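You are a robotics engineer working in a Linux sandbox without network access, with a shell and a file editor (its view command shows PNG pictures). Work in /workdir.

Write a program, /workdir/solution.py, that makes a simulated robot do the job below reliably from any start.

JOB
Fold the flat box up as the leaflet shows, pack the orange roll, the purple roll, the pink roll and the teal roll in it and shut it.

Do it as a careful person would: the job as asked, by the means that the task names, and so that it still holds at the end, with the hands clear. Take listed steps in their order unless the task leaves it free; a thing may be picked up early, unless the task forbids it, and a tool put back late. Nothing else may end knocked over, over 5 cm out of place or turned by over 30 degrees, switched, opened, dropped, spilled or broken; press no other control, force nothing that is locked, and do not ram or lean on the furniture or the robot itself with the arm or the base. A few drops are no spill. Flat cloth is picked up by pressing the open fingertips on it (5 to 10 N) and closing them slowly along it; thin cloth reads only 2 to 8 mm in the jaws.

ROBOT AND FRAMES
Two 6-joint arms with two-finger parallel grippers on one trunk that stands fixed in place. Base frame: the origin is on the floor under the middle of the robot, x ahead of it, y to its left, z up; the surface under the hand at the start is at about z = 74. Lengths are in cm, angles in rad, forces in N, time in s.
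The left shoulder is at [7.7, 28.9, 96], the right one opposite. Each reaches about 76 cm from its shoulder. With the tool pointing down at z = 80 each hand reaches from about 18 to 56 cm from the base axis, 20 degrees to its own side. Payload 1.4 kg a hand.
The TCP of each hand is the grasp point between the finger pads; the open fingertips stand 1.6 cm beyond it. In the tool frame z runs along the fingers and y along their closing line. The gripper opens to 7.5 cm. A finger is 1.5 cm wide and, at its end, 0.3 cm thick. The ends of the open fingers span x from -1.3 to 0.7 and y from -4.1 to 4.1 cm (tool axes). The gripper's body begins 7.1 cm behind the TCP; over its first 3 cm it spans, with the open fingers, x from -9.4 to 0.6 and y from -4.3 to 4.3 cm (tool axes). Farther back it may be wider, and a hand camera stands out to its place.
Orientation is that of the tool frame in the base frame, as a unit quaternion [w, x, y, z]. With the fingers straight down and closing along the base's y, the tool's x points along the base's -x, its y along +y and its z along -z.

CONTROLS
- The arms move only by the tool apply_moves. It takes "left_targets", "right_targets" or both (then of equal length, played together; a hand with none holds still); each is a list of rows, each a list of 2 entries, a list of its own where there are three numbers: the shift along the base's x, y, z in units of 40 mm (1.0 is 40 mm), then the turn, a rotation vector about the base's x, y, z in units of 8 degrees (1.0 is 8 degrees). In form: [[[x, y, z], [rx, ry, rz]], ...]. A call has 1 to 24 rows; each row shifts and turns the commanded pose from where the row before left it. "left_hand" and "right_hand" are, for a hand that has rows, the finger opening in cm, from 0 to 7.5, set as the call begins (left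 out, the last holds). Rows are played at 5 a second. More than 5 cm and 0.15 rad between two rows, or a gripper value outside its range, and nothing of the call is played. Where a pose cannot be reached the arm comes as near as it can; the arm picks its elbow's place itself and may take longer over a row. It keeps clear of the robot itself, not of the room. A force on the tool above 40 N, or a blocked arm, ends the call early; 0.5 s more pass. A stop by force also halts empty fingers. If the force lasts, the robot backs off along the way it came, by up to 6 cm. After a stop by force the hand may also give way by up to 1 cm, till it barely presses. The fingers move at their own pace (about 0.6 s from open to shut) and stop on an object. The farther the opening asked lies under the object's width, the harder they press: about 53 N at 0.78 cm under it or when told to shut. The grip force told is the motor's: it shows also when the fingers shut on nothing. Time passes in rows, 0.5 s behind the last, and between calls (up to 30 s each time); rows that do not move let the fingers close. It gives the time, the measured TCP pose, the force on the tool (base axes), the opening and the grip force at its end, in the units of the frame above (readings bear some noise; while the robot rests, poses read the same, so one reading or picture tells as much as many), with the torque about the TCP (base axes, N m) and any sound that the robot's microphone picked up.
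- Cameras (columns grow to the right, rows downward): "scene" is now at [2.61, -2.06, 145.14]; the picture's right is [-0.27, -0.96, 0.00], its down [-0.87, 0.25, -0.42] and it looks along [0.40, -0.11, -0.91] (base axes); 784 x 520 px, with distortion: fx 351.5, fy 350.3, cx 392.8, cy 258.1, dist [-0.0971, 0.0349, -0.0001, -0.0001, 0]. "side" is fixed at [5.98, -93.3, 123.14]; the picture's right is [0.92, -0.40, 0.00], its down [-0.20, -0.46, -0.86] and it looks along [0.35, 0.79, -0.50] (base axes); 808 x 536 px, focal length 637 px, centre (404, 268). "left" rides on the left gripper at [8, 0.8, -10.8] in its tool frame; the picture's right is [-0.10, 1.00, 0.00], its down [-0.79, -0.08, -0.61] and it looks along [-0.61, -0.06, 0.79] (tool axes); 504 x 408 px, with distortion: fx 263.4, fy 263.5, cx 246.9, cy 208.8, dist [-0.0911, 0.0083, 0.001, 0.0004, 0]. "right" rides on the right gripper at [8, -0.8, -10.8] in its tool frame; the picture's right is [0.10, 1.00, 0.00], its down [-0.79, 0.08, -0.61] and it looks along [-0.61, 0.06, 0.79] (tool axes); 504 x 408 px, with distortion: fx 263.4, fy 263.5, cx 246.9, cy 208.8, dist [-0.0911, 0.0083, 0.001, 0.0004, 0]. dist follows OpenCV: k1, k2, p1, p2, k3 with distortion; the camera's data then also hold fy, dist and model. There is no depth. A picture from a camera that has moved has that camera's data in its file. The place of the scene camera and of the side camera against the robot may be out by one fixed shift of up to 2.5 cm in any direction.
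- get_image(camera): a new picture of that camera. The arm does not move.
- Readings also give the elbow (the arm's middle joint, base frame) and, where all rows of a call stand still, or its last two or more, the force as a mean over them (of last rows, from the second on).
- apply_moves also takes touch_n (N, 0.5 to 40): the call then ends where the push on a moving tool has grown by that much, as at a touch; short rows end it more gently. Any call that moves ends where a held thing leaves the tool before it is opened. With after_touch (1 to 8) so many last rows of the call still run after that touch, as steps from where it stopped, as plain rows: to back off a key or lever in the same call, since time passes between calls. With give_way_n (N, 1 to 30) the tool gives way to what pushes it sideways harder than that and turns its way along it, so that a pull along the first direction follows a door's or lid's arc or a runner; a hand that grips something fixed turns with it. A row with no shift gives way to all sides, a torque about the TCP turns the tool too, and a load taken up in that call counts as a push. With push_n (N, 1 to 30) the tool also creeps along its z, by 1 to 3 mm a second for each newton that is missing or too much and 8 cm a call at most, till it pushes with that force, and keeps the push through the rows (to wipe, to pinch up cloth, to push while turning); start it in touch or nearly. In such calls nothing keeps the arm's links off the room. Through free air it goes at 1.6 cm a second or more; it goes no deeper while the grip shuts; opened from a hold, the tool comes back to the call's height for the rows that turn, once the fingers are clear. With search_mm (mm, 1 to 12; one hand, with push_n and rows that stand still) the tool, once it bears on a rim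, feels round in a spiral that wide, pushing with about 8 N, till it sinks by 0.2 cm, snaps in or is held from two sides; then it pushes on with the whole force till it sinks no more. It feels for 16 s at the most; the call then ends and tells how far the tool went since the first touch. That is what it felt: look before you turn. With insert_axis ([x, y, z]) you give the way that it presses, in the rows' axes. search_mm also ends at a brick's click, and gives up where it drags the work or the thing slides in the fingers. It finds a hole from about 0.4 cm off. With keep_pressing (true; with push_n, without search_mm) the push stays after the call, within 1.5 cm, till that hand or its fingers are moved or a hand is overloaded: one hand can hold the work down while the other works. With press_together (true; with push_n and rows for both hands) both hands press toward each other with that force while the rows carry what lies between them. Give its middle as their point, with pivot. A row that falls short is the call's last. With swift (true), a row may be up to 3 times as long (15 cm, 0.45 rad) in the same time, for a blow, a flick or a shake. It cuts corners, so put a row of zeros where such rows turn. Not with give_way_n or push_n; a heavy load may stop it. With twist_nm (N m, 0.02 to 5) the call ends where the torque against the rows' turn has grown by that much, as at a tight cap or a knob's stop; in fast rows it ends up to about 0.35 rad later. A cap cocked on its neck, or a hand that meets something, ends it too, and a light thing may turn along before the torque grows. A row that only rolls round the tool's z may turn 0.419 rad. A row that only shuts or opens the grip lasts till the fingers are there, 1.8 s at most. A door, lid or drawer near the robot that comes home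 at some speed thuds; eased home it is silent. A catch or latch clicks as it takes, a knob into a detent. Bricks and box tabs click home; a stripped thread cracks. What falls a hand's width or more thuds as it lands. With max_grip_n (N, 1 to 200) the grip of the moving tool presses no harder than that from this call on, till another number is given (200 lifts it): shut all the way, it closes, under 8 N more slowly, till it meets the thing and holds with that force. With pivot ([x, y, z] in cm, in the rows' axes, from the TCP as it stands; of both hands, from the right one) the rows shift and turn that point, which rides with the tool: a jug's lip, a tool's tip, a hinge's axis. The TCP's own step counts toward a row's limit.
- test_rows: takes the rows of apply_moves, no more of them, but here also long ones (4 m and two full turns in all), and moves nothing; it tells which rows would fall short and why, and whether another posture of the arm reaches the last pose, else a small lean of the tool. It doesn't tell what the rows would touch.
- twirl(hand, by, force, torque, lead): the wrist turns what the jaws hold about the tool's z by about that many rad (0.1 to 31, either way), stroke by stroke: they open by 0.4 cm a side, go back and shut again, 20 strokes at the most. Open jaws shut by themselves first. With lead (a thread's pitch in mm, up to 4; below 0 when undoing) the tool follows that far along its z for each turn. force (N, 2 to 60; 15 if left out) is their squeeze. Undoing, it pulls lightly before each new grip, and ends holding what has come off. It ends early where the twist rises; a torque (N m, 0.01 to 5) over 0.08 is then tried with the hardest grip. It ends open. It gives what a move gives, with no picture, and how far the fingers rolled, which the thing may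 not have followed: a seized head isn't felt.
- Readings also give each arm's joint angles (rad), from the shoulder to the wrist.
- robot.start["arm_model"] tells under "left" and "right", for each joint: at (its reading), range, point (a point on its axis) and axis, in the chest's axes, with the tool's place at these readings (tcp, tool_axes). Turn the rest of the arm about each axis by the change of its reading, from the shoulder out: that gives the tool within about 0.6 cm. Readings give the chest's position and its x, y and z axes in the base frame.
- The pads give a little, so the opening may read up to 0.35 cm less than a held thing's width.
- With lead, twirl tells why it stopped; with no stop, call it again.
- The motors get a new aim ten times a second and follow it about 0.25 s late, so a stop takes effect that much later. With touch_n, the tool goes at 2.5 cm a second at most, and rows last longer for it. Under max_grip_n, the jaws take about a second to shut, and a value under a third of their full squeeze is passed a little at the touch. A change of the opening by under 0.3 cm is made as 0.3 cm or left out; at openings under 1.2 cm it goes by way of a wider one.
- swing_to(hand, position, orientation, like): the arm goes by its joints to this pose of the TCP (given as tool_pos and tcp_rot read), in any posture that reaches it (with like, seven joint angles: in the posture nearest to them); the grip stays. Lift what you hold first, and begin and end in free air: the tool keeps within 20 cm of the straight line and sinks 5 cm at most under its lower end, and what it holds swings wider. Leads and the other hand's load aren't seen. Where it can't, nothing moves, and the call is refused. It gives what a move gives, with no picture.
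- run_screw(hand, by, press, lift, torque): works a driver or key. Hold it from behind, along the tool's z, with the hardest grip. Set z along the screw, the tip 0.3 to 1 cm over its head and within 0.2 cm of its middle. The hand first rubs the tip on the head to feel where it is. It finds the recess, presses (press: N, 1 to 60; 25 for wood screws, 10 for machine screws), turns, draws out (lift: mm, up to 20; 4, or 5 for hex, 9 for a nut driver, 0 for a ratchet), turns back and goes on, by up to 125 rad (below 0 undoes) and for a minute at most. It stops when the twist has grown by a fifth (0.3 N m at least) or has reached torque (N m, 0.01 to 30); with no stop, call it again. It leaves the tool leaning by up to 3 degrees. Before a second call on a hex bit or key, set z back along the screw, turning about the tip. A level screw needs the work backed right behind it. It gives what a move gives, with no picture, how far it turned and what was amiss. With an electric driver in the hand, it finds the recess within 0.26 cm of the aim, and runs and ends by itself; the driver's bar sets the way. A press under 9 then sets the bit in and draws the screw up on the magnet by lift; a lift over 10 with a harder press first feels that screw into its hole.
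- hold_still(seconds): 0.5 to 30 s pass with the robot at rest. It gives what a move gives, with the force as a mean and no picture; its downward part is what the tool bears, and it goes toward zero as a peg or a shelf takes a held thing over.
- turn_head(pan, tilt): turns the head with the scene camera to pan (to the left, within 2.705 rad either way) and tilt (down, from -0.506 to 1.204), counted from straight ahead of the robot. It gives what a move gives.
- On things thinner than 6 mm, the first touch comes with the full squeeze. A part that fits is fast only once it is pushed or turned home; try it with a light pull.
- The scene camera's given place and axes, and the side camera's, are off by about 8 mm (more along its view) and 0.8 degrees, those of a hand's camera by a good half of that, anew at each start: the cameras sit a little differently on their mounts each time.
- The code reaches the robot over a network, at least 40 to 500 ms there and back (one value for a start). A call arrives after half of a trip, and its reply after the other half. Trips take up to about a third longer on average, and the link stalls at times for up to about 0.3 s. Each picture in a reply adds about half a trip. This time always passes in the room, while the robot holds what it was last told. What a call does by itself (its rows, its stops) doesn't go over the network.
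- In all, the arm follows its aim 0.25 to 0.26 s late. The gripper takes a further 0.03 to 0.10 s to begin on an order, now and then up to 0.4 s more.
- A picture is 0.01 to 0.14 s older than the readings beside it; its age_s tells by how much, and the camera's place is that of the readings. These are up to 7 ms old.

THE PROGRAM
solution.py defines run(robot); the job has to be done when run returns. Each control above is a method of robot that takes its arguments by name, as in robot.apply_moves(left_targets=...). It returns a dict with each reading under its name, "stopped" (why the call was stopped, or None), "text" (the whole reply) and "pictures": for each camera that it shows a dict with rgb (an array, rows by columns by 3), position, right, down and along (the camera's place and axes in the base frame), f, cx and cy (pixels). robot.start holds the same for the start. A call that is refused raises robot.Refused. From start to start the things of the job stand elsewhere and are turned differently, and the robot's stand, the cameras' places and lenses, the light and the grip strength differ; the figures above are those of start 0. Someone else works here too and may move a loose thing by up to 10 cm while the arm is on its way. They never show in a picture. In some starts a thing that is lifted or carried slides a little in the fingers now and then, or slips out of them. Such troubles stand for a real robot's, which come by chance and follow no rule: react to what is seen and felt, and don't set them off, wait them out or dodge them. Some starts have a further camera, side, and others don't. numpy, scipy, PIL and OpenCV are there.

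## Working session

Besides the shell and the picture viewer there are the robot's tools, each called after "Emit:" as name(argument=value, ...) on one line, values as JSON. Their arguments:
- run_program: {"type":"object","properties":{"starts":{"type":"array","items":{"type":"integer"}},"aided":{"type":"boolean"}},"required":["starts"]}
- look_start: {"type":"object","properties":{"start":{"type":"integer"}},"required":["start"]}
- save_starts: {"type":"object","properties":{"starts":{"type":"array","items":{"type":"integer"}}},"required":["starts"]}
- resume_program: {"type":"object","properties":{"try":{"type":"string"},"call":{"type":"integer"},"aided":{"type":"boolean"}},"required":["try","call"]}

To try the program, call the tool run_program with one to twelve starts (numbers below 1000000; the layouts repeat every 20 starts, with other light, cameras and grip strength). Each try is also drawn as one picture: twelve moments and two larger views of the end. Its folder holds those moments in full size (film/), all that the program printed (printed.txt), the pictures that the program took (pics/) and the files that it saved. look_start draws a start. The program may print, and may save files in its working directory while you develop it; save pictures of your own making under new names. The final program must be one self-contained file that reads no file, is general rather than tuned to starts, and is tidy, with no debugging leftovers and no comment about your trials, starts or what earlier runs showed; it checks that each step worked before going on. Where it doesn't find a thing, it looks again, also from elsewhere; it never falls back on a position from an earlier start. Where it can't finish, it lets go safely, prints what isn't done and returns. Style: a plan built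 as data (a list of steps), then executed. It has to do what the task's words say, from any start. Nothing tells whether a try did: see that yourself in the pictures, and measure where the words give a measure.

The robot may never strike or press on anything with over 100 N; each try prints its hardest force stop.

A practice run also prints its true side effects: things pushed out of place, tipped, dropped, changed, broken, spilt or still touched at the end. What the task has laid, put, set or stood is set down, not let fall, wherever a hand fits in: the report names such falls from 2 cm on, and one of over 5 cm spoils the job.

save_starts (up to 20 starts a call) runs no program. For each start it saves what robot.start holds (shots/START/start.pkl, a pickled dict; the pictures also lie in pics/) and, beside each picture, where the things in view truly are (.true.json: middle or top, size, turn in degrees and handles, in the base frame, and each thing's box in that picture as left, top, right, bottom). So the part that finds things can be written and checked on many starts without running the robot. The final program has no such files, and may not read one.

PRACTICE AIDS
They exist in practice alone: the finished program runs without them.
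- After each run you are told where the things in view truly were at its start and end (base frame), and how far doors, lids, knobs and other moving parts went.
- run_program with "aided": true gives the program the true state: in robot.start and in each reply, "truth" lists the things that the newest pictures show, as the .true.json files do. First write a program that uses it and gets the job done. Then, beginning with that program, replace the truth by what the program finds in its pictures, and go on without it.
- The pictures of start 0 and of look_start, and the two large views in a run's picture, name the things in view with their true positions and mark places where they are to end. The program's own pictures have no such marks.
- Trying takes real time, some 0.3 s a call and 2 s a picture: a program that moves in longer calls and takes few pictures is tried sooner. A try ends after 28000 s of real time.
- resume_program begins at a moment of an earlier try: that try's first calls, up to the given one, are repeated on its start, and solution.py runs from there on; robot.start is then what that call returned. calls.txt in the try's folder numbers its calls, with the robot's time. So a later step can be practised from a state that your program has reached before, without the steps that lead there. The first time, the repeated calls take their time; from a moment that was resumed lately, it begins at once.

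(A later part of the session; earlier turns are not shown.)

```bash
cd /workdir && cp -r src old/src_ctx21 && cat src/j_plan.py
```

```text
# ---------------------------------------------------------------- the steps

HEAD_POSES = (-.15, 1.08), (-.45, 1.0), (.15, 1.0), (-.15, .85)
# Views of the blank for each hand: a place in box axes, and the hand's heading, roll and lean.
VIEWS = {"right": (((2, 0, 16), 0, 0, 0), ((0, -4, 8), 90, 15, 0), ((-2, -8, 8), -60, -20, 0), ((0, -18, 9), 0, 15, -20)),
         "left": (((0, 6, 14), -50, 0, -15), ((0, 8, 9), 0, -20, 0), ((0, 8, 9), -110, 15, -20))}
EARS = "far front ear", "near front ear", "far back ear", "near back ear"
FRONT_SHAPES = LOCKED, *(front_shape(*angles) for angles in ((52, 57, 40), (52, 35, 4), (28, 40, 5), (3, 25, 8)))
RAISED = {"back wall": 22, "lid": 1, "flap": 50}
LID_SHAPES = RAISED, {"back wall": 50, "lid": 28, "flap": 50}, {"back wall": 54, "lid": 58, "flap": 50}, {"back wall": 89, "lid": 92, "flap": 86}
# Grips that lift an edge: the squeeze, and how far behind the crease the thumb stands at most. A flat edge meets only
# the fingertip's rim and needs a hard squeeze, under which the thumb soon slips; a raised one sticks to the pad.
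FLAT_GRIPS = (25, 4), (20, .9), (20, 4), (25, .9), (13, 4)
RAISED_GRIPS = (8, 4), (10, 4), (6, 4), (18, 4)
UNTOUCHED = (38.5, -17, -7)     # where the search for a good place begins


def clear_hands(robot):
    """Put back a roll that is held, let go of the box and park both hands."""
    arm, grasp = robot.carrying or (None, None)
    if arm and holds_roll(arm):
        robot.travel(arm, lifted(grasp, OVER_WALLS))
        set_down(robot, arm, grasp)
    robot.carrying = None
    for arm in sorted(robot.arms.values(), key=lambda arm: arm is robot.bracing):
        if arm is robot.bracing:
            let_go(robot)
        elif robot.box and robot.clearance(arm, arm.goal, arm.opening, other=False) < 1.5:
            robot.move(arm, grip=WIDE if arm.opening > 4 else 3.5, squeeze=200, wait=4)
            p, R = arm.pose(arm.goal)
            if arm.margin(arm.joints(p - 4 * R[:, 2], R), 0) > 0:
                robot.move(arm, (p - 4 * R[:, 2], R), step=1)
            robot.rise(arm)
    for name in ("right", "left"):
        robot.park(robot.arms[name])


def front_bend(box):
    return box.angles["wall top"] + box.angles["inner wall"]


def see_box(robot, view):
    """Find the box in a scene picture, wherever it has got to and whatever has sprung back; the view, placed against it."""
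    known = robot.box
    changes = known and (LID_SHAPES if known.angles["back wall"] > 10 else FRONT_SHAPES if front_bend(known) > 30 else None)
    shapes = [known.folded(change) for change in changes] if changes else [known]
    guesses = [box for box in [find_box(view, shape) for shape in shapes] + shapes if box]
    if not guesses:
        raise Failed("the box cannot be seen")
    return robot.look("scene", slid=1.5, guesses=guesses, view=view)


def find_things(robot):
    """With the hands clear, find the box, the leaflet and the rolls; the head turns further if one is not seen."""
    clear_hands(robot)
    robot.rolls = {colour: place for colour, place in robot.rolls.items() if colour in robot.packed}
    for pan, tilt in HEAD_POSES:
        robot.take(robot.api.turn_head(pan=pan, tilt=tilt))
        try:
            view = see_box(robot, robot.view("scene"))
        except Failed as trouble:
            missing = str(trouble)
            continue
        see_packed(robot, view)
        robot.leaflet = robot.leaflet or find_leaflet(view)
        missing = [f"the {colour} roll" for colour in SPOTS if colour not in robot.rolls] + ["the leaflet"] * (not robot.leaflet)
        if not missing:
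            return
        missing = " and ".join(missing) + " cannot be seen"
    raise Failed(missing)


def survey(robot):
    robot.leaflet = None
    find_things(robot)
    robot.tray, robot.found_at = list(robot.rolls.values()), robot.box.place[0]


def calibrate(robot, name):
    """Look at the blank in several postures, which tells how far the arm's readings are off."""
    arm = robot.arms[name]

    def serves(pose):
        return merit(robot, arm, [pose]) > 1 and len(card_edges(arm.lens(pose), robot.box)[0]) > 110

    robot.park(robot.other(arm))
    for spot, angle, roll, lean in VIEWS[name]:
        poses = (placed(robot.box.at(spot + vec(x, y, 0)), tool(turn(UP, angle + swung) @ Y, roll, lean + more))
                 for x in (0, -4, 4) for y in (0, 5, 10) for swung in (0, -25, 25) for more in (0, -15, -30, -45, 15))
        for pose in itertools.islice(filter(serves, poses), 1):
            robot.travel(arm, pose, WIDE)
            robot.look(name, slid=0)
    note("cal", name, np.degrees(arm.offset).round(1))


def panel_needs(robot, name):
    stages = (0, plan_thumb), (18, plan_curl), (75, plan_thumb)
    return [({name: angle}, planner, [name]) for angle, planner in stages if angle > robot.box.angles[name] - 30]


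def lift_off(robot, chain):
    """Fold a chain of panels until its edge stays high enough to be pinched; where one grip slips, the next is tried."""
    flat, raised = itertools.cycle(FLAT_GRIPS[::-1] if len(chain) > 1 else FLAT_GRIPS), itertools.cycle(RAISED_GRIPS)
    for _ in range(12):
        rest = sum(robot.box.angles[name] for name in chain)
        if rest >= PINCHED:
            return
        fold(robot, chain, *next(flat if rest < 2 else raised))
    raise Failed(f"the {chain[-1]} does not come off the table")


def vantage(robot, arm, name, shapes):
    """How sharply, and from which pose, a hand camera tells a crease's angle best, by edges that stand against the table."""
    box, parent = robot.box, PANELS[name][0]
    creases = [name] + [other for other in NAMES[1:] if other != name and box.angles[other]]
    known = np.diag(np.r_[1, 1, 1, .05, .05, .05, 20, np.full(len(creases) - 1, 4)] ** -2)
    middle = (2 * box.on(parent, OUTLINES[parent].mean(0)) + box.crease(name)[0]) / 3

    def sharpness(pose, shape):
        lens = arm.lens(pose)
        points, normals, owners = card_edges(lens, shape)
        if len(points) < 40:
            return 0
        bare = shape.cast(lens.eye, lens.rays(lens.project(points) + 7 * normals))[0] == 0
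        J = edge_rates(lens, shape, points[bare], normals[bare], owners[bare], creases)
        return np.linalg.inv(J.T @ J / 9 + known)[6, 6] ** -.5

    def rate(pose):
        return merit(robot, arm, [pose], touching=()) > 1.5 and min(sharpness(pose, shape) for shape in shapes)

    axes = [tool(turn(UP, angle) @ X, 0, lean) for angle in range(0, 360, 30) for lean in (-20, 0, 20, 40)]
    return best_of([placed(middle - far * R @ arm.camera[1][:, 2], R, arm.camera[0]) for R in axes for far in (23, 29)], rate)


def face(robot, arm, name, shapes):
    """Take a hand camera to where it tells these shapes of the box apart."""
    rating, pose = vantage(robot, arm, name, shapes)
    note(f"vantage {rating:.1f}")
    if not rating:
        raise Failed(f"no view of the {name}")
    robot.travel(arm, pose, WIDE)


def stand_up(robot, name, wished):
    """Fold a panel until it stays upright by itself; with each push a little less will do."""
    make_room(robot, panel_needs(robot, name), wished)
    for enough in (84, 83, 80, 78, 77, 76):
        lift_off(robot, [name])
        arm = curl(robot, [name]) if robot.box.angles[name] < 48 else flatten(robot, [name], 160)
        face(robot, arm, name, [robot.box.folded({name: robot.box.angles[name] + off}) for off in (-10, 8)])
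        robot.look(arm.name, {name: (10, 106), **{ear: (-24, 4) for ear in family(name)[1:]}}, 1.5)
        check(robot, "measured")
        if robot.box.angles[name] >= enough:
            return
    raise Failed(f"the {name} does not stay up")


def turn_ear(robot, name, least):
    make_room(robot, [({}, plan_ear, ear) for ear in EARS if robot.box.angles[ear] < 40], UNTOUCHED, .7)
    for _ in range(2):
        fold_ear(robot, name)
        if robot.box.angles[name] >= least:
            return
    raise Failed(f"the {name} does not stay in")


def measure_front(robot):
    """Measure how a front wall stands that has sprung back. The wall top is too narrow to tell its two creases apart."""
    robot.box = robot.box.folded({"wall top": 45, "inner wall": front_bend(robot.box) - 45})
    face(robot, robot.arms["left"], "inner wall", [robot.box.folded({"inner wall": angle}) for angle in (-10, 25)])
    robot.look("left", {"front wall": (0, 62), "inner wall": (-40, 75)}, 1.5)
    bend = front_bend(robot.box)
    robot.box = robot.box.folded({"wall top": min(bend - 4, 57), "inner wall": max(4, bend - 57)})
    check(robot, "front")


def lift_front(robot):
    """Crease the front wall and the wall top so far that the inner wall can be rolled in."""
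    let_go(robot)
    if front_bend(robot.box) > 30:
        measure_front(robot)
    elif front_bend(robot.box) < PINCHED and robot.box.angles["front wall"] < 12:
        make_room(robot, [({}, plan_thumb, FRONT[1:])], (38.5, -15, -10))
        lift_off(robot, FRONT[1:])
    if robot.box.angles["front wall"] < 12 or front_bend(robot.box) < 50:
        make_room(robot, [({}, plan_raise), (front_shape(25, 45, 0), plan_roll)], (37, -14, -15), .7)
        raise_front(robot)


def lock_front(robot):
    """Roll the inner wall in and press it home. Its tabs click as they go in, and without them the front wall springs back."""
    if robot.box.angles["front wall"] < 80:
        if robot.box.angles["front wall"] > 40:
            lift_front(robot)
        make_room(robot, [({}, plan_roll)], (37, -14, -15), .5)
        robot.clicks = 0
        roll_front(robot)
        find_things(robot)
        check(robot, "rolled")
    for _ in range(3):
        if robot.box.angles["front wall"] > 80:
            press_home(robot)
            find_things(robot)
            check(robot, "pressed")
        if robot.clicks >= 2:
            break
    if robot.box.angles["front wall"] < 80:
        raise Failed("the tabs do not go into their slots")


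def last_needs(robot, angles):
    return [(angles, plan_lid)] + [(angles, plan_carry, colour) for colour in SPOTS if colour not in robot.packed]


def lift_back(robot):
    if robot.box.angles["back wall"] < 10:
        flap = [({}, plan_thumb, ["flap"])] if robot.box.angles["flap"] < PINCHED else []
        make_room(robot, flap + [({"flap": max(17, robot.box.angles["flap"])}, plan_back)] + last_needs(robot, RAISED), (37, -12, 0))
        lift_off(robot, ["flap"])
        arm = raise_back(robot)
        check(robot, "back")
        robot.look(arm.name, {"back wall": (0, 45), "flap": (20, 80)})
    if robot.box.angles["back wall"] < 10:
        raise Failed("the back wall does not stay up")


def pack(robot, *colours):
    for colour in colours:
        for _ in range(3):
            if colour not in robot.packed and colour in robot.rolls:
                carry(robot, colour)
        if np.abs(robot.box.local(robot.rolls.get(colour, (0, 99)))).max() > 5.6:
            raise Failed(f"the {colour} roll is not seen in the box")
        robot.packed.add(colour)


def is_shut(box):
    return box.angles["back wall"] + box.angles["lid"] > 165


def close(robot):
    """Shut the lid, and see with the hands clear that it stays shut."""
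    if not is_shut(robot.box):
        make_room(robot, [({}, plan_lid)], (35, -12, 0), .6)
        if robot.box.angles["lid"] > 20:
            face(robot, robot.arms["left"], "lid", [robot.box])
            robot.look("left", {"back wall": (40, 70), "lid": (20, 70), "flap": (15, 65)}, 1.5)
            check(robot, "sprung")
        shut_lid(robot)
        find_things(robot)
    if not is_shut(robot.box):
        raise Failed("the lid springs open")


PLAN = [
    ("find the blank, the rolls and the leaflet", survey),
    ("measure the right arm", calibrate, "right"),
    ("measure the left arm", calibrate, "left"),
    ("measure again where the things are", survey),
    ("fold the far side up", stand_up, "far side", UNTOUCHED),
    ("fold the near side up", stand_up, "near side", UNTOUCHED),
    ("fold the far back ear in", turn_ear, "far back ear", 78),
    ("fold the far front ear in", turn_ear, "far front ear", 62),
    ("fold the near front ear in", turn_ear, "near front ear", 62),
    ("fold the near back ear in", turn_ear, "near back ear", 78),
    ("fold the front wall up", lift_front),
    ("roll the inner wall in and lock its tabs", lock_front),
    ("fold the far wing in", stand_up, "far wing", (39, -12, 0)),
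    ("fold the near wing in", stand_up, "near wing", (39, -12, 0)),
    ("fold the flap in and the back wall up", lift_back),
    *((f"pack the {colour} roll", pack, colour) for colour in ("orange", "purple", "pink", "teal")),
    ("see that all rolls lie at their places", pack, *SPOTS),
    ("shut the lid", close),
]


def attempt(robot, text, action, *arguments):
    """Do a step; after a mishap, clear the hands, look round and try again. Tells whether it worked."""
    for again in range(7):
        try:
            if again and action is not survey:
                find_things(robot)
            action(robot, *arguments)
            return True
        except (Failed, robot.api.Refused) as trouble:
            print(f"Trying to {text}: {trouble}")
            note("FAILED", trouble)
            check(robot, "failed")
    return False
```

```bash
cd /workdir && cat src/c_robot.py
```

```text
# ---------------------------------------------------------------- moving the arms

STIFFNESS = vec(8000, 8000, 8000, 1000, 1000, 1000)        # of the motors, N cm / rad
FLEX = vec(2, 2, 3, 10, 10, 10) * 1e-5                     # of what the motors do not read, rad / N cm
STICTION = vec(.005, -.003, .016, .0115, .014, .012)       # how far friction lets a joint trail, rad
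STICTION_BY_REACH = vec(0, .00065, 0, 0, 0, 0)             # more of it for each cm that the wrist is out
MOST_GIVE, MOST_LEAD = .42, 12                              # an arm that trails by much more counts as blocked, rad and cm
SAG = vec(0, .0025, .005, 0, 0, 0)
PLATFORM = vec(-40, -42, 79), vec(16.6, 42, 86)             # corners of the plate that carries the arms
LEFTMOST = 48                                              # the arms keep to the right of this
TRAY_REACH, TRAY_TOP = 6.4, TABLE + 1.2                    # how far the tray may reach round each roll on it
SURE_TABLE = 25                                            # the table's edge may be hidden; it is nearer than this
PARKED = {"left": vec(.2, -.3, .4, .9, 0, 0), "right": vec(-1, -.3, .4, .9, 0, 0)}
ERRORS = {"left": slice(3, 9), "right": slice(9, 15), "scene": slice(15, 21)}


class Stopped(Failed):
    """The robot ended a move early."""


def wrench(force, lever=(0, 0, 0)):
    """A force that acts at lever from the TCP."""
    return np.r_[force, np.cross(lever, force)]


def block_distance(points, low, high):
    return np.linalg.norm(np.maximum(np.maximum(low - points, points - high), 0), axis=-1)


def cylinder_distance(points, middle, radius, top):
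    out = np.linalg.norm(points[..., :2] - middle, axis=-1) - radius
    return np.hypot(np.maximum(out, 0), np.maximum(points[..., 2] - top, 0))


def leaflet_distance(points, foot, facing):
    offsets = points - foot
    beyond = [offsets @ (cos(30) * facing + sin(30) * UP), np.abs(offsets @ np.cross(UP, facing)) - 23, offsets[..., 2] - 32]
    return np.linalg.norm(np.maximum(beyond, 0), axis=0)


class Arm(Linkage):
    """One arm. Its true joints are the read ones plus an offset that the hand camera measures."""

    def __init__(self, name, start):
        points = np.array(start["arm_model"][name]["point"]) @ np.array(start["chest axes"]) + start["chest position"]
        super().__init__(vec(*points[0, :2], points[1, 2]))
        self.name = name
        self.offset = np.zeros(6)
        self.mounts = []
        self.unsure = False
        self.read(start)
        self.accept()
        (p, R), view = self.reading, View(start["pictures"][name])
        self.camera = R.T @ (view.eye - p), R.T @ view.R
        self.first_view = view

    def read(self, reply):
        w, *xyz = reply[self.name + "_tcp_rot"]
        self.reading = vec(*reply[self.name + "_tool_pos"]), Rotation.from_quat([*xyz, w]).as_matrix()
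        self.felt = vec(*reply[self.name + "_force"], *np.multiply(reply[self.name + "_torque"], 100))
        self.opening = reply[self.name + "_opening"]
        self.squeeze = reply[self.name + "_finger_force"]

    def accept(self):
        """Take the measured pose as the commanded one, as the robot does after a stop."""
        self.told = self.reading
        self.aim = self.joints(*self.reading)
        self.slack, self.trim, self.load = np.zeros((3, 6))

    @property
    def q(self):
        q = self.joints(*self.reading) + self.offset
        torque = self.jacobian(q).T @ self.felt
        friction = 1.15 * self.stiction(q) * STIFFNESS
        return q + FLEX * (torque - np.clip(torque, -friction, friction))

    @property
    def now(self):
        return self.pose(self.q)

    @property
    def goal(self):
        return self.aim + self.offset

    def lens(self, pose):
        """The hand camera as it would be with the open hand at a pose."""
        lens = copy.copy(self.first_view)
        lens.eye, lens.R = pose[0] + pose[1] @ self.camera[0], pose[1] @ self.camera[1]
        lens.cover(*(part[:-4] for part in self.balls(self.joints(*pose), WIDE)))
        return lens

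    def pinches(self):
        return .08 < self.opening < .9

    def stiction(self, q):
        return STICTION + STICTION_BY_REACH * max(np.linalg.norm((self.frames(q)[0][4] - self.base)[:2]), 8)

    def margin(self, q, spare=STRETCHED):
        """How far joints are from their limits; negative where they cannot be reached."""
        q = q - self.offset
        return np.minimum(q - LOWEST - spare, HIGHEST - q).min(-1)

    def raised(self, q, by):
        """Joints that have the hand higher up, its fingers swung outward where the reach asks for it."""
        p, R = self.pose(q)
        options = [self.joints(p + UP * by, turn(np.cross(p - self.base, UP) / 45, lean) @ R) for lean in (0, 6, 15, 30, 50)]
        return next((o for o in options if self.margin(o) > .02), q)

    def give(self, q, load):
        """How far the joints yield to a load that the hand exerts."""
        places, axes, p, _ = self.frames(q)
        return (np.cross(axes, p[..., None, :] - places) @ load[:3] + axes @ load[3:]) * (1 / STIFFNESS + FLEX)

    def lead(self, q, load):
        """How far the hand has to be sent beyond its place to exert a load."""
        return np.linalg.norm(self.jacobian(q)[:3] @ self.give(q, load))

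    def command(self, q, load):
        """The pose to command so that the arm, for all its friction, gets to joints q and exerts load there."""
        aim = q - self.offset
        self.slack = np.clip(self.slack + 400 * (aim - self.aim), -1, 1)
        self.aim, self.load = aim, load
        lead = self.give(q, load) + self.slack * self.stiction(q)
        lead /= max(1, np.abs(lead).max() / MOST_GIVE, np.linalg.norm(self.jacobian(q)[:3] @ lead) / MOST_LEAD)
        ahead = aim + lead - SAG + self.trim
        self.told = self.pose(np.clip(ahead, LOWEST + .004, HIGHEST - .004))
        return self.told


class Robot:
    """The two arms, and what is known of the things round them."""

    def __init__(self, api):
        self.api = api
        self.arms = {name: Arm(name, api.start) for name in HANDS}
        self.box = None
        self.found_at = 0
        self.leaflet = None
        self.bracing = None
        self.carrying = None
        self.rolls = {}
        self.tray = []
        self.packed = set()
        self.clicks = 0
        self.scene_error = np.zeros(6)
        self.doubt = np.diag(np.r_[np.zeros(15), 1.5, 1.5, 1.5, .012, .012, .012] ** 2)
        for name, arm in self.arms.items():
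            J = arm.jacobian(arm.q)[:3]
            self.doubt[ERRORS[name], ERRORS[name]] = np.linalg.inv(np.diag(np.radians([1.5, 3, 3, 4, 2.5, 2.5]) ** -2) + J.T @ J)

    def take(self, reply):
        for arm in self.arms.values():
            arm.read(reply)
        self.clicks += str(reply.get("heard")).count("click")
        return reply

    def play(self, paths, grips=None, loads=None, squeeze=None, wait=0, again=2):
        """Play joint paths, one row a point. A hand's load grows to the given one over the first rows."""
        count = max(map(len, paths.values())) + wait
        poses = {}
        for name, path in paths.items():
            arm = self.arms[name]
            if arm.margin(np.array(path), 0).min() < -.05:
                raise Failed(f"the {name} arm cannot reach there")
        for name, path in paths.items():
            arm = self.arms[name]
            before, after = arm.load, (loads or {}).get(name, np.zeros(6))
            shares = np.minimum(1, np.arange(1, count + 1) / min(4, count))[:, None]
            ramp = after if np.ndim(after) == 2 else before + (after - before) * shares
            poses[name] = [arm.told] + [arm.command(path[min(i, len(path) - 1)], ramp[min(i, len(ramp) - 1)])
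                                        for i in range(count)]
        rows = {name: [] for name in paths}
        for i in range(count):
            steps = {name: (p[i + 1][0] - p[i][0], rotation_vector(p[i + 1][1] @ p[i][1].T)) for name, p in poses.items()}
            parts = 1 + int(max(max(np.linalg.norm(a) / 4.5, np.linalg.norm(b) / .14) for a, b in steps.values()))
            for name, (a, b) in steps.items():
                rows[name] += [[list(a / 4 / parts), list(np.degrees(b) / 8 / parts)]] * parts
        options = {name + "_hand": float(np.clip(width, 0, 7.5)) for name, width in (grips or {}).items()}
        if squeeze:
            options["max_grip_n"] = squeeze
        beyond = max(np.linalg.norm(arm.told[0] - arm.pose(arm.aim)[0]) for arm in map(self.arms.get, paths))
        size = 24 if beyond < 7.5 else 2
        for i in range(0, max(map(len, rows.values())), size):
            reply = self.take(self.api.apply_moves(**{n + "_targets": r[i:i + size] for n, r in rows.items()}, **options))
            options = {}
            trouble = reply["stopped"] or next((f"{k}: {v}" for k, v in reply.items() if "out of reach" in k), None)
            if trouble:
                break
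        else:
            return reply
        jolt = "force on the tool" in trouble and all(np.linalg.norm(self.arms[name].felt[:3]) < 12 for name in paths)
        self.recover(trouble, bool(reply["stopped"]), paths)
        if not again or not (jolt or "left the tool" in trouble):
            raise Stopped(trouble)
        rest = {name: path[np.abs(np.array(path) - self.arms[name].q).sum(1).argmin():] for name, path in paths.items()}
        return self.play(rest, grips, loads, squeeze, wait, again - 1)

    def recover(self, trouble, both, paths):
        """Take up the commands again after a stop, and with them the press of a hand that held the box."""
        holder = self.bracing if both and self.bracing and self.bracing.name not in paths else None
        hold = holder and (holder.goal, holder.load)
        for name, arm in self.arms.items():
            if both or name in paths or name in trouble:
                arm.accept()
                arm.unsure |= "reach" in trouble
        for share in (.5, 1) if holder else ():
            self.play({holder.name: [hold[0]]}, loads={holder.name: share * hold[1]}, wait=2)

    def move(self, arm, *poses, step=1.5, swing=5, grip=None, load=None, **options):
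        """Move one hand through poses on straight lines, by step cm or swing degrees a row at most."""
        path, last = [], arm.pose(arm.goal)
        for pose in poses or [last]:
            angle = np.degrees(np.linalg.norm(rotation_vector(pose[1] @ last[1].T)))
            count = max(1, int(np.ceil(max(np.linalg.norm(pose[0] - last[0]) / step, angle / swing))))
            path += [arm.joints(*between(last, pose, (i + 1) / count)) for i in range(count)]
            last = pose
        return self.play({arm.name: path}, None if grip is None else {arm.name: grip},
                         None if load is None else {arm.name: load}, **options)

    def settle(self, arm, within=.12, tries=4, most=.03):
        """Trim the command until the hand is where it was sent."""
        for _ in range(tries):
            error = arm.goal - arm.q
            effects = arm.jacobian(arm.q, arm.now[0] + TIP * arm.now[1][:, 2]) * error * vec(1, 1, 1, 8, 8, 8)[:, None]
            if np.linalg.norm(effects.sum(1)) < within:
                return
            wrong = np.linalg.norm(effects, axis=0) > within / 2
            arm.trim = np.clip(arm.trim + error * (wrong & (arm.slack * np.sign(error) > .9)), -most, most)
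            arm.slack = np.where(wrong, np.sign(error), arm.slack)
            self.move(arm, load=arm.load, wait=1)

    def land(self, arm, pose, gap=.6):
        """Lower the hand in short steps until it touches; how much higher than pose it does."""
        self.move(arm, lifted(pose, gap), step=.5, wait=1)
        for height in np.arange(gap, -2.5, -.3):
            p, R = arm.now
            above = (p - pose[0] + TIP * (R - pose[1])[:, 2])[2]
            if arm.felt[2] > 5.5 or above > height + .85:
                return above
            self.move(arm, lifted(pose, height - .3), wait=1)
        raise Failed("the fingers found nothing to stand on")

    def rise(self, arm, by=5):
        self.play({arm.name: [arm.raised(arm.goal, height) for height in np.linspace(0, by, int(by) + 1)[1:]]})

    def other(self, arm):
        return self.arms["left" if arm.name == "right" else "right"]

    def clearance(self, arm, q, opening, box=None, touching=(), other=True, press=0, graze=1):
        """How far the arm stays from everything at joints q. The fingers may be on the panels named in touching."""
        centres, radii = arm.balls(q, opening)
        soft = centres[..., 2:] - TABLE
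        if box or self.box:
            soft = np.concatenate([soft, (box or self.box).distances(centres)], -1)
        if touching:
            soft[..., :2 * len(FINGER_BALLS), :] += np.where(np.isin(["base"] + NAMES, ["base", *touching]), np.inf, graze)
        soft = soft.min(-1)
        as_told = arm.balls(q - arm.offset + arm.give(q, wrench(-1.2 * press * UP)), opening)[0]
        gaps = [soft, block_distance(centres, *PLATFORM) - .5, block_distance(as_told, *PLATFORM) - .5]
        own = np.linalg.norm(centres[..., None, :] - centres[..., None, UPPER_BALLS, :], axis=-1).min(-1) - 6.5
        own[..., UPPER_BALLS.start:UPPER_BALLS.stop + 7] = np.inf
        gaps += [own, LEFTMOST - centres[..., 1]]
        if self.leaflet:
            gaps.append(leaflet_distance(centres, *self.leaflet))
        if "rolls" not in touching:
            gaps += [cylinder_distance(centres, place, TRAY_REACH - .8, TRAY_TOP) for place in self.tray]
        for place in self.rolls.values():
            gaps.append(cylinder_distance(centres, place, ROLL_RADIUS + .8 * ("rolls" not in touching), ROLL_FLOOR + ROLL_HEIGHT))
            gaps[-1][..., :2 * len(FINGER_BALLS)] += np.inf if "rolls" in touching else 0
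        if other is not False:
            partner = self.other(arm)
            joints, width = (partner.goal[None], partner.opening) if other is True else (other, WIDE)
            places, sizes = partner.balls(joints, width)
            places, sizes = places.reshape(-1, 3), np.tile(sizes, len(places))
            squares = (centres ** 2).sum(-1)[..., None] + (places ** 2).sum(-1) - 2 * centres @ places.T
            gaps.append((np.sqrt(np.maximum(squares, 0)) - sizes).min(-1) - 2.7)
        return (np.min(gaps, 0) - radii).min(-1)

    def travel(self, arm, pose, grip=None):
        """Go to a pose through free air, round whatever is in the way."""
        start, end = arm.goal, arm.joints(*pose)
        if arm.margin(end, 0) < -.03:
            raise Failed(f"the {arm.name} arm cannot reach there")
        width = max(arm.opening, grip or 0)

        def line(*stops):
            return np.concatenate([np.linspace(a, b, 2 + int(np.abs((b - a) * vec(55, 45, 40, 30, 28, 22)).max() / 2.5))[1:]
                                   for a, b in zip(stops, stops[1:])])

        raised = arm.raised
        ends = self.clearance(arm, np.array([start, end]), width)
        routes = [()] + [(raised(start, a), raised(end, b)) for a, b in ((4, 4), (9, 9), (3, 14), (14, 3), (18, 18))]
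        random = np.random.default_rng(0)
        for _ in range(150):
            via = np.clip(raised((start + end) / 2, 8) + random.normal(0, .4, 6), LOWEST + .1, HIGHEST - .1)
            routes.append((raised(start, random.uniform(0, 14)), via, raised(end, random.uniform(0, 14))))
        best = -np.inf, None
        for route in routes:
            path = line(start, *route, end)
            steps = np.arange(1, len(path) + 1)
            wanted = np.minimum(2.5, np.minimum(ends[0] - .2 + .2 * steps, ends[1] - .4 + .2 * steps[::-1]))
            spare = (self.clearance(arm, path, width) - wanted).min()
            best = max(best, (spare, path), key=lambda pair: pair[0])
            if spare >= 0:
                break
        if best[0] < -1.5:
            raise Failed(f"no free way for the {arm.name} hand")
        arm.trim = np.zeros(6)
        self.play({arm.name: best[1]}, None if grip is None else {arm.name: grip}, wait=2)
        if arm.unsure:
            *xyz, w = Rotation.from_matrix(arm.told[1]).as_quat()
            self.take(self.api.swing_to(hand=arm.name, position=list(arm.told[0]), orientation=[w, *xyz]))
            arm.unsure = False

    def park(self, arm):
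        self.travel(arm, arm.pose(PARKED[arm.name]), WIDE)

    def make_way(self, arm, poses):
        """Park the other hand if it is near any of these poses."""
        partner = self.other(arm)
        q = arm.joints(np.array([p for p, _ in poses]), np.array([R for _, R in poses]))
        centres = [each.balls(joints, WIDE)[0].reshape(-1, 3) for each, joints in ((arm, q), (partner, partner.goal))]
        if np.linalg.norm(centres[0][:, None] - centres[1], axis=-1).min() < 18:
            self.park(partner)

    # ------------------------------------------------------------ looking

    def view(self, camera):
        """A new picture. A hand camera's pose is corrected by all that is known of its arm."""
        view = View(self.api.get_image(camera=camera)["pictures"][camera])
        if camera in self.arms:
            arm = self.arms[camera]
            place, axes = arm.camera
            arm.reading = placed(view.eye, view.R @ axes.T, place)
            if len(arm.mounts) < 5 and (arm.opening > 5 or not arm.mounts):
                arm.mounts.append(mount_shift(view, arm.reading, arm.opening))
            p, R = arm.now
            view.eye, view.R = p + R @ (place + np.median(arm.mounts, 0)), R @ axes
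        else:
            view = view.shifted(self.scene_error)
        balls = [[part[:-4 if name == camera else None] for part in arm.balls(arm.q, arm.opening)]
                 for name, arm in self.arms.items()]
        view.cover(np.vstack([b[0] for b in balls]), np.concatenate([b[1] for b in balls]) + .1)
        view.sort_pixels()
        return view

    def look(self, camera, ranges=None, slid=.6, guesses=None, view=None):
        """Measure the box with a camera, and with it that camera's own errors. Returns the view, placed against the box.

        ranges gives for each crease in doubt the span that its angle may lie in, slid is how far the box may have moved,
        and guesses are boxes to choose from.
        """
        view, ranges, arm = view or self.view(camera), ranges or {}, self.arms.get(camera)
        tries = []
        for box in guesses or [self.box]:
            link = np.zeros((6, 21))
            link[:, :3] = -np.array([[*X, 0, 0, 0], [*Y, 0, 0, 0], np.radians([*np.cross(UP, view.eye - box.origin), *UP])]).T
            link[:, ERRORS[camera]] = arm.jacobian(arm.q, view.eye) if arm else np.eye(6)
            loose = {name: 3.0 for name in NAMES[1:] if arm and box.angles[name] and name not in ranges}
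            for far in (slid, 2.5 + slid):
                doubt = self.doubt + np.diag(np.r_[far, far, 3 * far, np.zeros(18)] ** 2)
                prior = link @ doubt @ link.T + np.diag(vec(.15, .15, .15, .007, .007, .007) ** 2)
                fit = best_fit(view, box, prior, loose, ranges)
                tries.append((fit.score - 8 * (far > slid), box, link, fit, doubt, prior))
                if fit.agree > .8 * fit.count:
                    break
        _, box, link, fit, doubt, prior = max(tries, key=lambda each: each[0])
        looked(self, camera, fit, tries)
        if not fit.good:
            raise Failed("the box is not seen where it should be")
        gain = doubt @ link.T @ np.linalg.inv(prior)
        change = gain @ fit.change
        self.doubt = doubt - gain @ (prior - fit.spread) @ gain.T
        for name, each in self.arms.items():
            each.offset = each.offset + change[ERRORS[name]]
        self.scene_error = self.scene_error + change[ERRORS["scene"]]
        self.box = Box(box.place + change[:3], {**box.angles, **{name: fit.box.angles[name] for name in ranges}})
        fit.view.eye, fit.view.R = carried((fit.view.eye, fit.view.R), box, self.box, "base")
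        return fit.view
```

```bash
cd /workdir && cat src/d_fold.py src/e_roll.py
```

```text
# ---------------------------------------------------------------- placing a hand

def tool(line, roll=0, lean=0, flip=1):
    """Fingers down and closing along the level way line. roll lifts the finger on that side,
    lean swings the fingers to the left of line, and flip = -1 puts the camera on the other side."""
    y = line * flip
    return turn(np.cross(line, UP), roll) @ turn(line, lean) @ np.c_[np.cross(UP, y), y, -UP]


def placed(point, R, tip=(0, 0, TIP)):
    """The pose that brings a point of the tool to a point in the room."""
    return point - R @ np.asarray(tip, float), R


def lifted(pose, by):
    return pose[0] + UP * by, pose[1]


def carried(pose, before, after, name):
    """Where a pose gets to that rides on a panel."""
    k = NAMES.index(name)
    Q = after.turns[k] @ before.turns[k].T
    return after.shifts[k] + (pose[0] - before.shifts[k]) @ Q.T, Q @ pose[1]


def joints_of(arm, poses):
    return arm.joints(np.array([p for p, _ in poses]), np.array([R for _, R in poses]))


def merit(robot, arm, poses, opening=WIDE, **options):
    """How well the arm takes all these poses: negative if one is out of reach or not clear."""
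    q = joints_of(arm, poses)
    margin = arm.margin(q).min()
    if margin < 0 or np.abs(np.diff(q[:, 5])).max(initial=0) > 2.5:
        return margin - 9
    return min(margin * 10 - .4, robot.clearance(arm, q, opening, **{"touching": NAMES, **options}).min())


def best_of(options, rate):
    """The highest rating, and the option that has it. Plans are rated so that 1 is good and 0 is impossible."""
    return max(((rate(option), option) for option in options), key=lambda pair: pair[0], default=(0, None))


# ---------------------------------------------------------------- folding a panel off the table

SLIDES = 62              # above this slant between a panel and a pad, its edge slides
PRESS, INWARD = 22, 3    # how the thumb bears on the card, N
OVERTURNING = vec(-5, -17)      # the same, while it pushes a steep panel over
PINCHED = 14             # from this angle on, an edge is high enough to be pinched
CREASE_YIELD = 1.25      # N cm for each cm of crease
CREASE_LENGTH = {name: 3.5 if "ear" in name else 15 if "wing" in name else 14.4 if name == "flap" else 16 for name in NAMES}
WIDTH = {"far side": 3.92, "near side": 3.92, "front wall": 3.89, "wall top": .68, "inner wall": 3.71,
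         "back wall": 3.92, "lid": 16.27, "flap": 3.1, "far wing": 3.1, "near wing": 3.1}


def springs_back_to(angle):
    return np.maximum(.6 * (angle - 13), 0)


def crease_torque(name, angle, rest):
    return CREASE_YIELD * CREASE_LENGTH[name] * np.clip((angle - rest) / (15 + rest / 1.5), -1, 1)


def heading(degrees):
    return vec(cos(degrees), sin(degrees))


def cross(a, b):
    return a[0] * b[1] - a[1] * b[0]


class Section:
    """A hand in a cut across a chain of panels. Points are (out, up) from the first crease, which lies on the table."""

    def __init__(self, robot, arm, chain, along, lean, flip):
        self.robot, self.arm, self.chain = robot, arm, chain
        self.along, self.lean, self.flip = along, lean, flip
        self.widths = np.array([WIDTH[name] for name in chain])
        self.aim()

    def aim(self):
        middle, self.axis = self.robot.box.crease(self.chain[0])
        self.axis = unit(self.axis * [1, 1, 0])
        self.middle, self.out = middle + self.axis * self.along, np.cross(UP, self.axis)
        self.rests = np.array([self.robot.box.angles[name] for name in self.chain])

    def point(self, out, up):
        return self.middle + self.out * out + UP * up

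    def pose(self, point, roll, side=0, back=0):
        """The hand with its fingertips' line through point, which lies side cm outward of the jaws' middle."""
        R = tool(self.out, roll, self.lean, self.flip)
        corner = .55 * np.sign(self.lean * self.flip)
        return placed(self.point(*(point + back * heading(roll + 90))), R, (corner, self.flip * side, TIP))

    def thumbed(self, roll, opening, thumb, back=0):
        return self.pose(thumb, roll, -opening / 2, back)

    def bear(self, roll, opening, thumb, force, twist=0, **options):
        """Roll the hand about the thumb, which exerts a force on the card."""
        goal = self.thumbed(roll, opening, thumb)
        self.robot.move(self.arm, goal, load=self.load(goal, thumb, force, twist), **options)

    def load(self, pose, point, force, twist=0):
        """A force (out, up) at a point, and a torque that folds."""
        return wrench(self.out * force[0] + UP * force[1], self.point(*point) - pose[0]) + np.r_[0, 0, 0, self.axis * twist]

    def bent(self, total):
        """The creases' angles with the last panel at this angle: they share alike until the first one yields."""
        shares = np.full(len(self.chain), min((total - self.rests.sum()) / len(self.chain), 14.0))
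        return self.rests + np.r_[total - self.rests.sum() - shares[1:].sum(), shares[1:]]

    def left_by(self, total):
        """The angles that the creases keep once the last panel has been at this angle."""
        return np.maximum(self.rests, springs_back_to(self.bent(total)))

    def corners(self, angles):
        slopes = np.cumsum(angles)
        return np.cumsum(np.c_[np.r_[0, self.widths * cos(slopes)], np.r_[0, self.widths * sin(slopes)]], 0)

    def edge(self, angles):
        """The outer rim of the last panel's edge."""
        return self.corners(angles)[-1] + HALF * heading(sum(angles) - 90)

    def total_at(self, height):
        """The last panel's angle when its edge is at this height."""
        totals = np.arange(0, 91, 5.)
        return np.interp(height, [self.edge(self.bent(total))[1] for total in totals], totals)

    def grip(self, total, inset, depth, steepest=90):
        """The roll, the opening and the thumb's place that hold the panel at an angle; None if there are none.

        The thumb stands inset from the crease. The edge sticks depth up the other pad until the panel slants
        enough to let it slide.
        """
        roll, way, deep = 0, heading(total), np.interp(total, (115, 140), (.38, .28)) * self.widths.sum()

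        def roll_for(depth):
            roll = np.degrees(np.arctan2(*edge[::-1]) - np.arcsin(min(1, depth / np.linalg.norm(edge))))
            return roll if total - roll < 90 else np.degrees(np.arctan2(*(edge - depth * way)[::-1]))

        for _ in range(2):
            thumb = vec(-inset, HALF + .28 * sin(np.clip(roll, 0, steepest)))
            edge = self.edge(self.bent(total)) - thumb
            roll = roll_for(np.interp(total - roll_for(depth), (SLIDES, SLIDES + 25), (depth, deep)))
        locked, roll = roll > steepest > total - SLIDES, min(roll, steepest)
        opening = edge @ heading(roll) if total - roll < 90 else cross(edge, way) / sin(total - roll)
        return None if locked or opening < 1.3 or edge @ heading(roll) < .45 else (roll, opening, thumb)

    def pinch(self, angles, roll, depth, back=0):
        """With the edge depth up the outer pad and the inner fingertip on the panel: the pose and the opening."""
        slant = min(sum(angles) - roll, 90)
        opening = (depth * cos(slant) + 2 * HALF) / sin(slant)
        return self.pose(self.edge(angles), roll, opening / 2, back - depth), opening

    def bending(self, pose, angles, press):
        """The load that bends the creases while it keeps the first one on the table."""
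        return self.load(pose, (0, 0), (0, -press), crease_torque(self.chain[0], angles[0], self.rests[0]))

    def room(self, poses, opening, press=5, also=()):
        """For each pose how well the arm takes it; negative if it does not."""
        q = joints_of(self.arm, poses)
        touching = [PANELS[self.chain[0]][0]] + family(self.chain[0]) + list(also)
        room = np.minimum(self.arm.margin(q) * 10 - .5, 3 * (self.middle[0] - SURE_TABLE))
        reached = room > 0
        if reached.any():
            room[reached] = np.minimum(room[reached], self.robot.clearance(self.arm, q[reached], opening, None, touching, False, press) - .3)
        return room


def sections(robot, chain, leans=range(-30, 31, 10)):
    return [Section(robot, arm, chain, along, lean, flip)
            for arm in robot.arms.values() for along in (0, -1.5, 1.5, -3, 3) for lean in leans for flip in (1, -1)]


def first_grip(cut):
    """How far behind the crease the thumb can stand, and how far up the other pad the edge then lies."""
    width, rest = cut.widths.sum(), cut.rests.sum()
    share, opening = (.38, WIDE - .5) if rest < 50 else (.6, 6.6)
    depth = np.clip(cut.edge(cut.rests)[1], 0, share * width)
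    return next(d for d in np.arange(width + 1.5, 0, -.05) if cut.grip(rest, d, depth)[1] < opening), depth


def over_thumb(cut, roll, opening, thumb, height):
    """The hand above its place; at a raised panel it keeps further out, so that the outer finger clears the edge."""
    return lifted(cut.thumbed(roll, opening, thumb + vec(min(cut.edge(cut.rests)[1] / 2, 1, -thumb[0] / 3), 0)), height)


def plan_thumb(robot, chain):
    """The hand and its place that fold a chain best. A panel that lies nearly flat only rises with an upright hand."""
    flat = sum(robot.box.angles[name] for name in chain) < 9
    cuts = sections(robot, chain, (0,) if flat else (0, -10, 10, -20, 20))
    inset, depth = first_grip(cuts[0])
    first, opening, thumb = cuts[0].grip(cuts[0].rests.sum(), inset, depth)
    rolls = np.r_[first, np.arange(38, first, -5.)[::-1]]

    def rate(cut):
        poses = [over_thumb(cut, first, opening, thumb, 7)] + [cut.thumbed(roll, opening, thumb) for roll in rolls]
        rooms = np.minimum.accumulate(cut.room(poses, WIDE, PRESS))[1:]
        cut.steepest, room = rolls[rooms > 0].max(initial=0), rooms[rolls >= 20][0]
        if room <= 0:
            return 0
        if cut.rests.sum() < 40:
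            strain = max(cut.arm.lead(cut.arm.joints(*poses[1]), wrench(-PRESS * UP)) - 8.3, 0)
        else:
            rolled = cut.thumbed(min(27, cut.steepest), opening, thumb)
            strain = max(cut.arm.lead(cut.arm.joints(*rolled), cut.load(rolled, thumb, OVERTURNING)) - 10, 0) / 2
        return max(.05, min(room, 1.5) / 4 + cut.steepest / 45 - abs(cut.lean) / 150 - abs(cut.along) / 70 - strain / 3)

    return best_of(cuts, rate)


def plant_thumb(robot, chain, press=PRESS, inset=np.inf):
    """Press one finger on the card, at most inset behind a crease, with the other on the table at the panel's edge."""
    cut = planned(robot, plan_thumb, chain)
    arm, (farthest, depth) = cut.arm, first_grip(cut)
    inset = min(inset, farthest)
    roll, opening, thumb = cut.grip(cut.rests.sum(), inset, depth)
    roll, wide = roll - 1, min(opening + .6, WIDE)
    note("thumb", chain, arm.name, cut.along, cut.lean, cut.flip, cut.steepest, f"rest {cut.rests.sum():.0f} inset {inset:.1f} depth {depth:.1f}")
    robot.make_way(arm, [over_thumb(cut, roll, wide, thumb, 7), cut.thumbed(cut.steepest, opening, thumb)])
    robot.travel(arm, over_thumb(cut, roll, wide, thumb, 7), WIDE)
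    robot.look(arm.name)
    cut.aim()
    if depth > 1:
        robot.move(arm, over_thumb(cut, roll, wide, thumb, 4.5), step=1, wait=1)
        robot.settle(arm, .35, 2)
    robot.move(arm, over_thumb(cut, roll, wide, thumb, 1.4), lifted(cut.thumbed(roll, wide, thumb), 1.2), step=1, grip=wide, wait=1)
    robot.settle(arm, .25)
    cut.middle += UP * robot.land(arm, cut.thumbed(roll, wide, thumb))
    cut.bear(roll, opening, thumb, (0, -2), grip=opening - .2, squeeze=20, wait=3)
    for share in (.5, 1):
        cut.bear(roll, opening, thumb, share * vec(-INWARD, -press), wait=3)
    return cut, inset, depth


def lift_thumb(robot, cut, inset, roll, reached, opening):
    for press in (.5 * PRESS, 1):
        cut.bear(np.clip(roll, 8, 25), opening, vec(-inset, 2 * HALF), (0, -press), swing=7, grip=opening, squeeze=20, wait=2)
    robot.rise(cut.arm)
    robot.box = robot.box.folded(dict(zip(cut.chain, cut.left_by(reached))))


def fold(robot, chain, squeeze, inset):
    """With the thumb planted, the other finger carries a panel's edge up by friction, until one of them slips."""
    press, squash = max(PRESS, squeeze + 3), .012 * squeeze
    cut, inset, depth = plant_thumb(robot, chain, press, inset)
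    arm, reached = cut.arm, cut.rests.sum()
    roll, opening, thumb = cut.grip(reached, inset, depth)
    robot.move(arm, load=arm.load, grip=opening - 2.5, squeeze=squeeze, wait=4)
    T0(cut, roll, squeeze)
    inset += np.clip(arm.opening + squash - opening, -.8, .3)
    for total in np.arange(reached + 7, 85, 7):
        grip = cut.grip(total, max(inset, .1), depth, cut.steepest)
        if not grip or cut.left_by(reached).sum() > PINCHED + 5:
            break
        roll, opening, thumb = grip
        try:
            cut.bear(roll, opening, thumb, (-INWARD, -press if roll < 10 else -PRESS), 25, swing=4.5)
        except Stopped:
            break
        slipped = max(opening - squash - arm.opening, 0) / cos(roll)
        T1(cut, roll, total, slipped)
        if arm.squeeze < 1.2 or slipped > 1:
            break
        reached = max(reached, min(total, cut.total_at(2 * HALF + arm.opening * sin(roll))))
        inset -= slipped
        cut.middle -= cut.out * slipped
    if cut.rests.sum() >= 2:       # a raised edge always gains a little
        reached = max(reached, next(total for total in range(90) if cut.left_by(total).sum() > cut.rests.sum() + 1.4))
    lift_thumb(robot, cut, inset, roll, reached, arm.opening + .6)
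    T2(cut, reached)


def flatten(robot, chain, most):
    """Push a steep panel over to the angle most: with the thumb planted, the other fingertip pushes its face."""
    cut, inset, depth = plant_thumb(robot, chain, -OVERTURNING[1])
    arm, reached, roll = cut.arm, cut.rests.sum(), 0
    for total in np.linspace(reached, most, 9)[1:]:
        grip = cut.grip(total, inset, depth, cut.steepest)
        if not grip:
            break
        roll, opening, thumb = grip
        try:
            force = np.interp(total, (115, 140), (-2, OVERTURNING[0])), OVERTURNING[1]
            twist = np.interp(total, (125, 150), (10, -15))
            cut.bear(roll, opening, thumb, force, twist, swing=4.5, grip=opening - .25, squeeze=20, wait=1)
        except Stopped:
            break
        trace(f"total {total:.0f} roll {roll:.0f} opening {opening:.2f} wider {arm.opening + .25 - opening:.2f} inset {inset:.2f}")
        reached = total
    lift_thumb(robot, cut, inset, roll, reached, WIDE)
    return arm


def take_edge(robot, cut, roll, depth, closed, press):
    """Straddle a raised edge and shut the jaws on it, while the panel rises to the angles closed."""
    arm = cut.arm
    robot.travel(arm, cut.pinch(cut.rests, roll, depth, depth + 5)[0], 6)
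    robot.look(arm.name)
    cut.aim()
    pose, opening = cut.pinch(cut.rests, roll, depth)
    robot.move(arm, cut.pinch(cut.rests, roll, depth, depth + 1)[0], step=1, grip=opening + 1.2, wait=1)
    robot.settle(arm, .25)
    if cut.edge(cut.rests)[1] - depth * cos(roll) < .4:
        cut.middle += UP * robot.land(arm, pose)
    else:
        robot.move(arm, pose, step=.4, wait=2)
    for share in (1 / 3, 2 / 3, 1):
        cut.middle += UP * .1
        angles = cut.rests + (closed - cut.rests) * share
        pose, opening = cut.pinch(angles, roll, depth)
        robot.move(arm, pose, load=cut.bending(pose, angles, press), grip=opening * (opening > 1.2), squeeze=200, step=.6, wait=2)
    if not arm.pinches():
        if cut.rests.sum() < 40:
            robot.box = robot.box.folded(dict.fromkeys(cut.chain, 2 / len(cut.chain)))
        raise Failed(f"the fingers missed the {cut.chain[-1]}")


def steer(robot, cut, start, end, depth, press, wait=0):
    """Bend a pinched panel's chain from one set of angles toward another, as far as the arm reaches. Returns the angles reached."""
    def pose(angles):
        return cut.pinch(angles, sum(angles) - 90, depth)[0]

    count = max(1, int(np.ceil(max(np.abs(np.cumsum(end - start)).max() / 20, np.linalg.norm(cut.edge(end) - cut.edge(start)) / 5))))
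    stages = [angles for angles in np.linspace(start, end, 4 * count + 1)[1:] if cut.arm.margin(cut.arm.joints(*pose(angles)), 0) > 0]
    for i in range(0, len(stages), 4):
        start = stages[i:i + 4][-1]
        robot.move(cut.arm, *map(pose, stages[i:i + 4]), swing=9, step=3, load=cut.bending(pose(start), start, press),
                   wait=wait * (i + 4 >= len(stages)))
        cut.rests = np.maximum(cut.rests, springs_back_to(start))
    return start


def pinch_depth(cut, roll):
    """How far up the outer pad a raised edge can be taken."""
    return min(2.2, (cut.edge(cut.rests)[1] + HALF) / cos(roll), (cut.widths[-1] - .6) * sin(cut.rests.sum() - roll))


def plan_curl(robot, chain):
    rolls = np.arange(-25, 76, 5.)

    def rate(cut):
        turning = cut.room([cut.pinch(cut.bent(90 + roll), roll, 2)[0] for roll in rolls], 1)
        entering = cut.room([cut.pinch(cut.rests, roll, pinch_depth(cut, roll), back)[0] for roll in rolls[:6] for back in (0, 6)], 6)
        starts = np.flatnonzero(np.minimum(turning[:6], entering.reshape(-1, 2).min(1)) > 0)
        if not len(starts):
            return 0
        first = starts[np.abs(rolls[starts] - np.clip(cut.rests.sum() - 40, -25, 0)).argmin()]
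        cut.rolls = rolls[first], rolls[first + np.argmax(np.r_[turning[first:], -1] < 0) - 1]
        return (cut.rolls[1] - .4 * max(cut.rolls[0] - cut.rests.sum() + 40, 0) - abs(cut.lean) / 6 - abs(cut.along) / 3) / 35

    return best_of(sections(robot, chain), rate)


def curl(robot, chain):
    """Pinch a raised panel and turn it over, so that it springs back to a steep angle."""
    cut = planned(robot, plan_curl, chain)
    arm, (first, last), press = cut.arm, cut.rolls, 5
    depth = pinch_depth(cut, first)
    note("curl", chain, arm.name, cut.along, cut.lean, cut.flip, first, last, round(depth, 1))
    closed, over = cut.bent(90 + first), cut.bent(90 + last)
    robot.make_way(arm, [cut.pinch(cut.bent(90 + roll), roll, depth, back)[0] for roll in (first, last / 2, last) for back in (0, 7)])
    take_edge(robot, cut, first, depth, closed, press)
    over = steer(robot, cut, closed, over, depth, press, wait=2)
    eased = steer(robot, cut, over, cut.bent(max(cut.rests.sum(), 90 + first)), depth, 1, wait=1)
    robot.move(arm, grip=3, wait=3)
    robot.move(arm, cut.pinch(eased, sum(eased) - 90, depth, depth + 4)[0], step=1.2, grip=4)
    robot.box = robot.box.folded(dict(zip(chain, cut.rests)))
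    return arm
```

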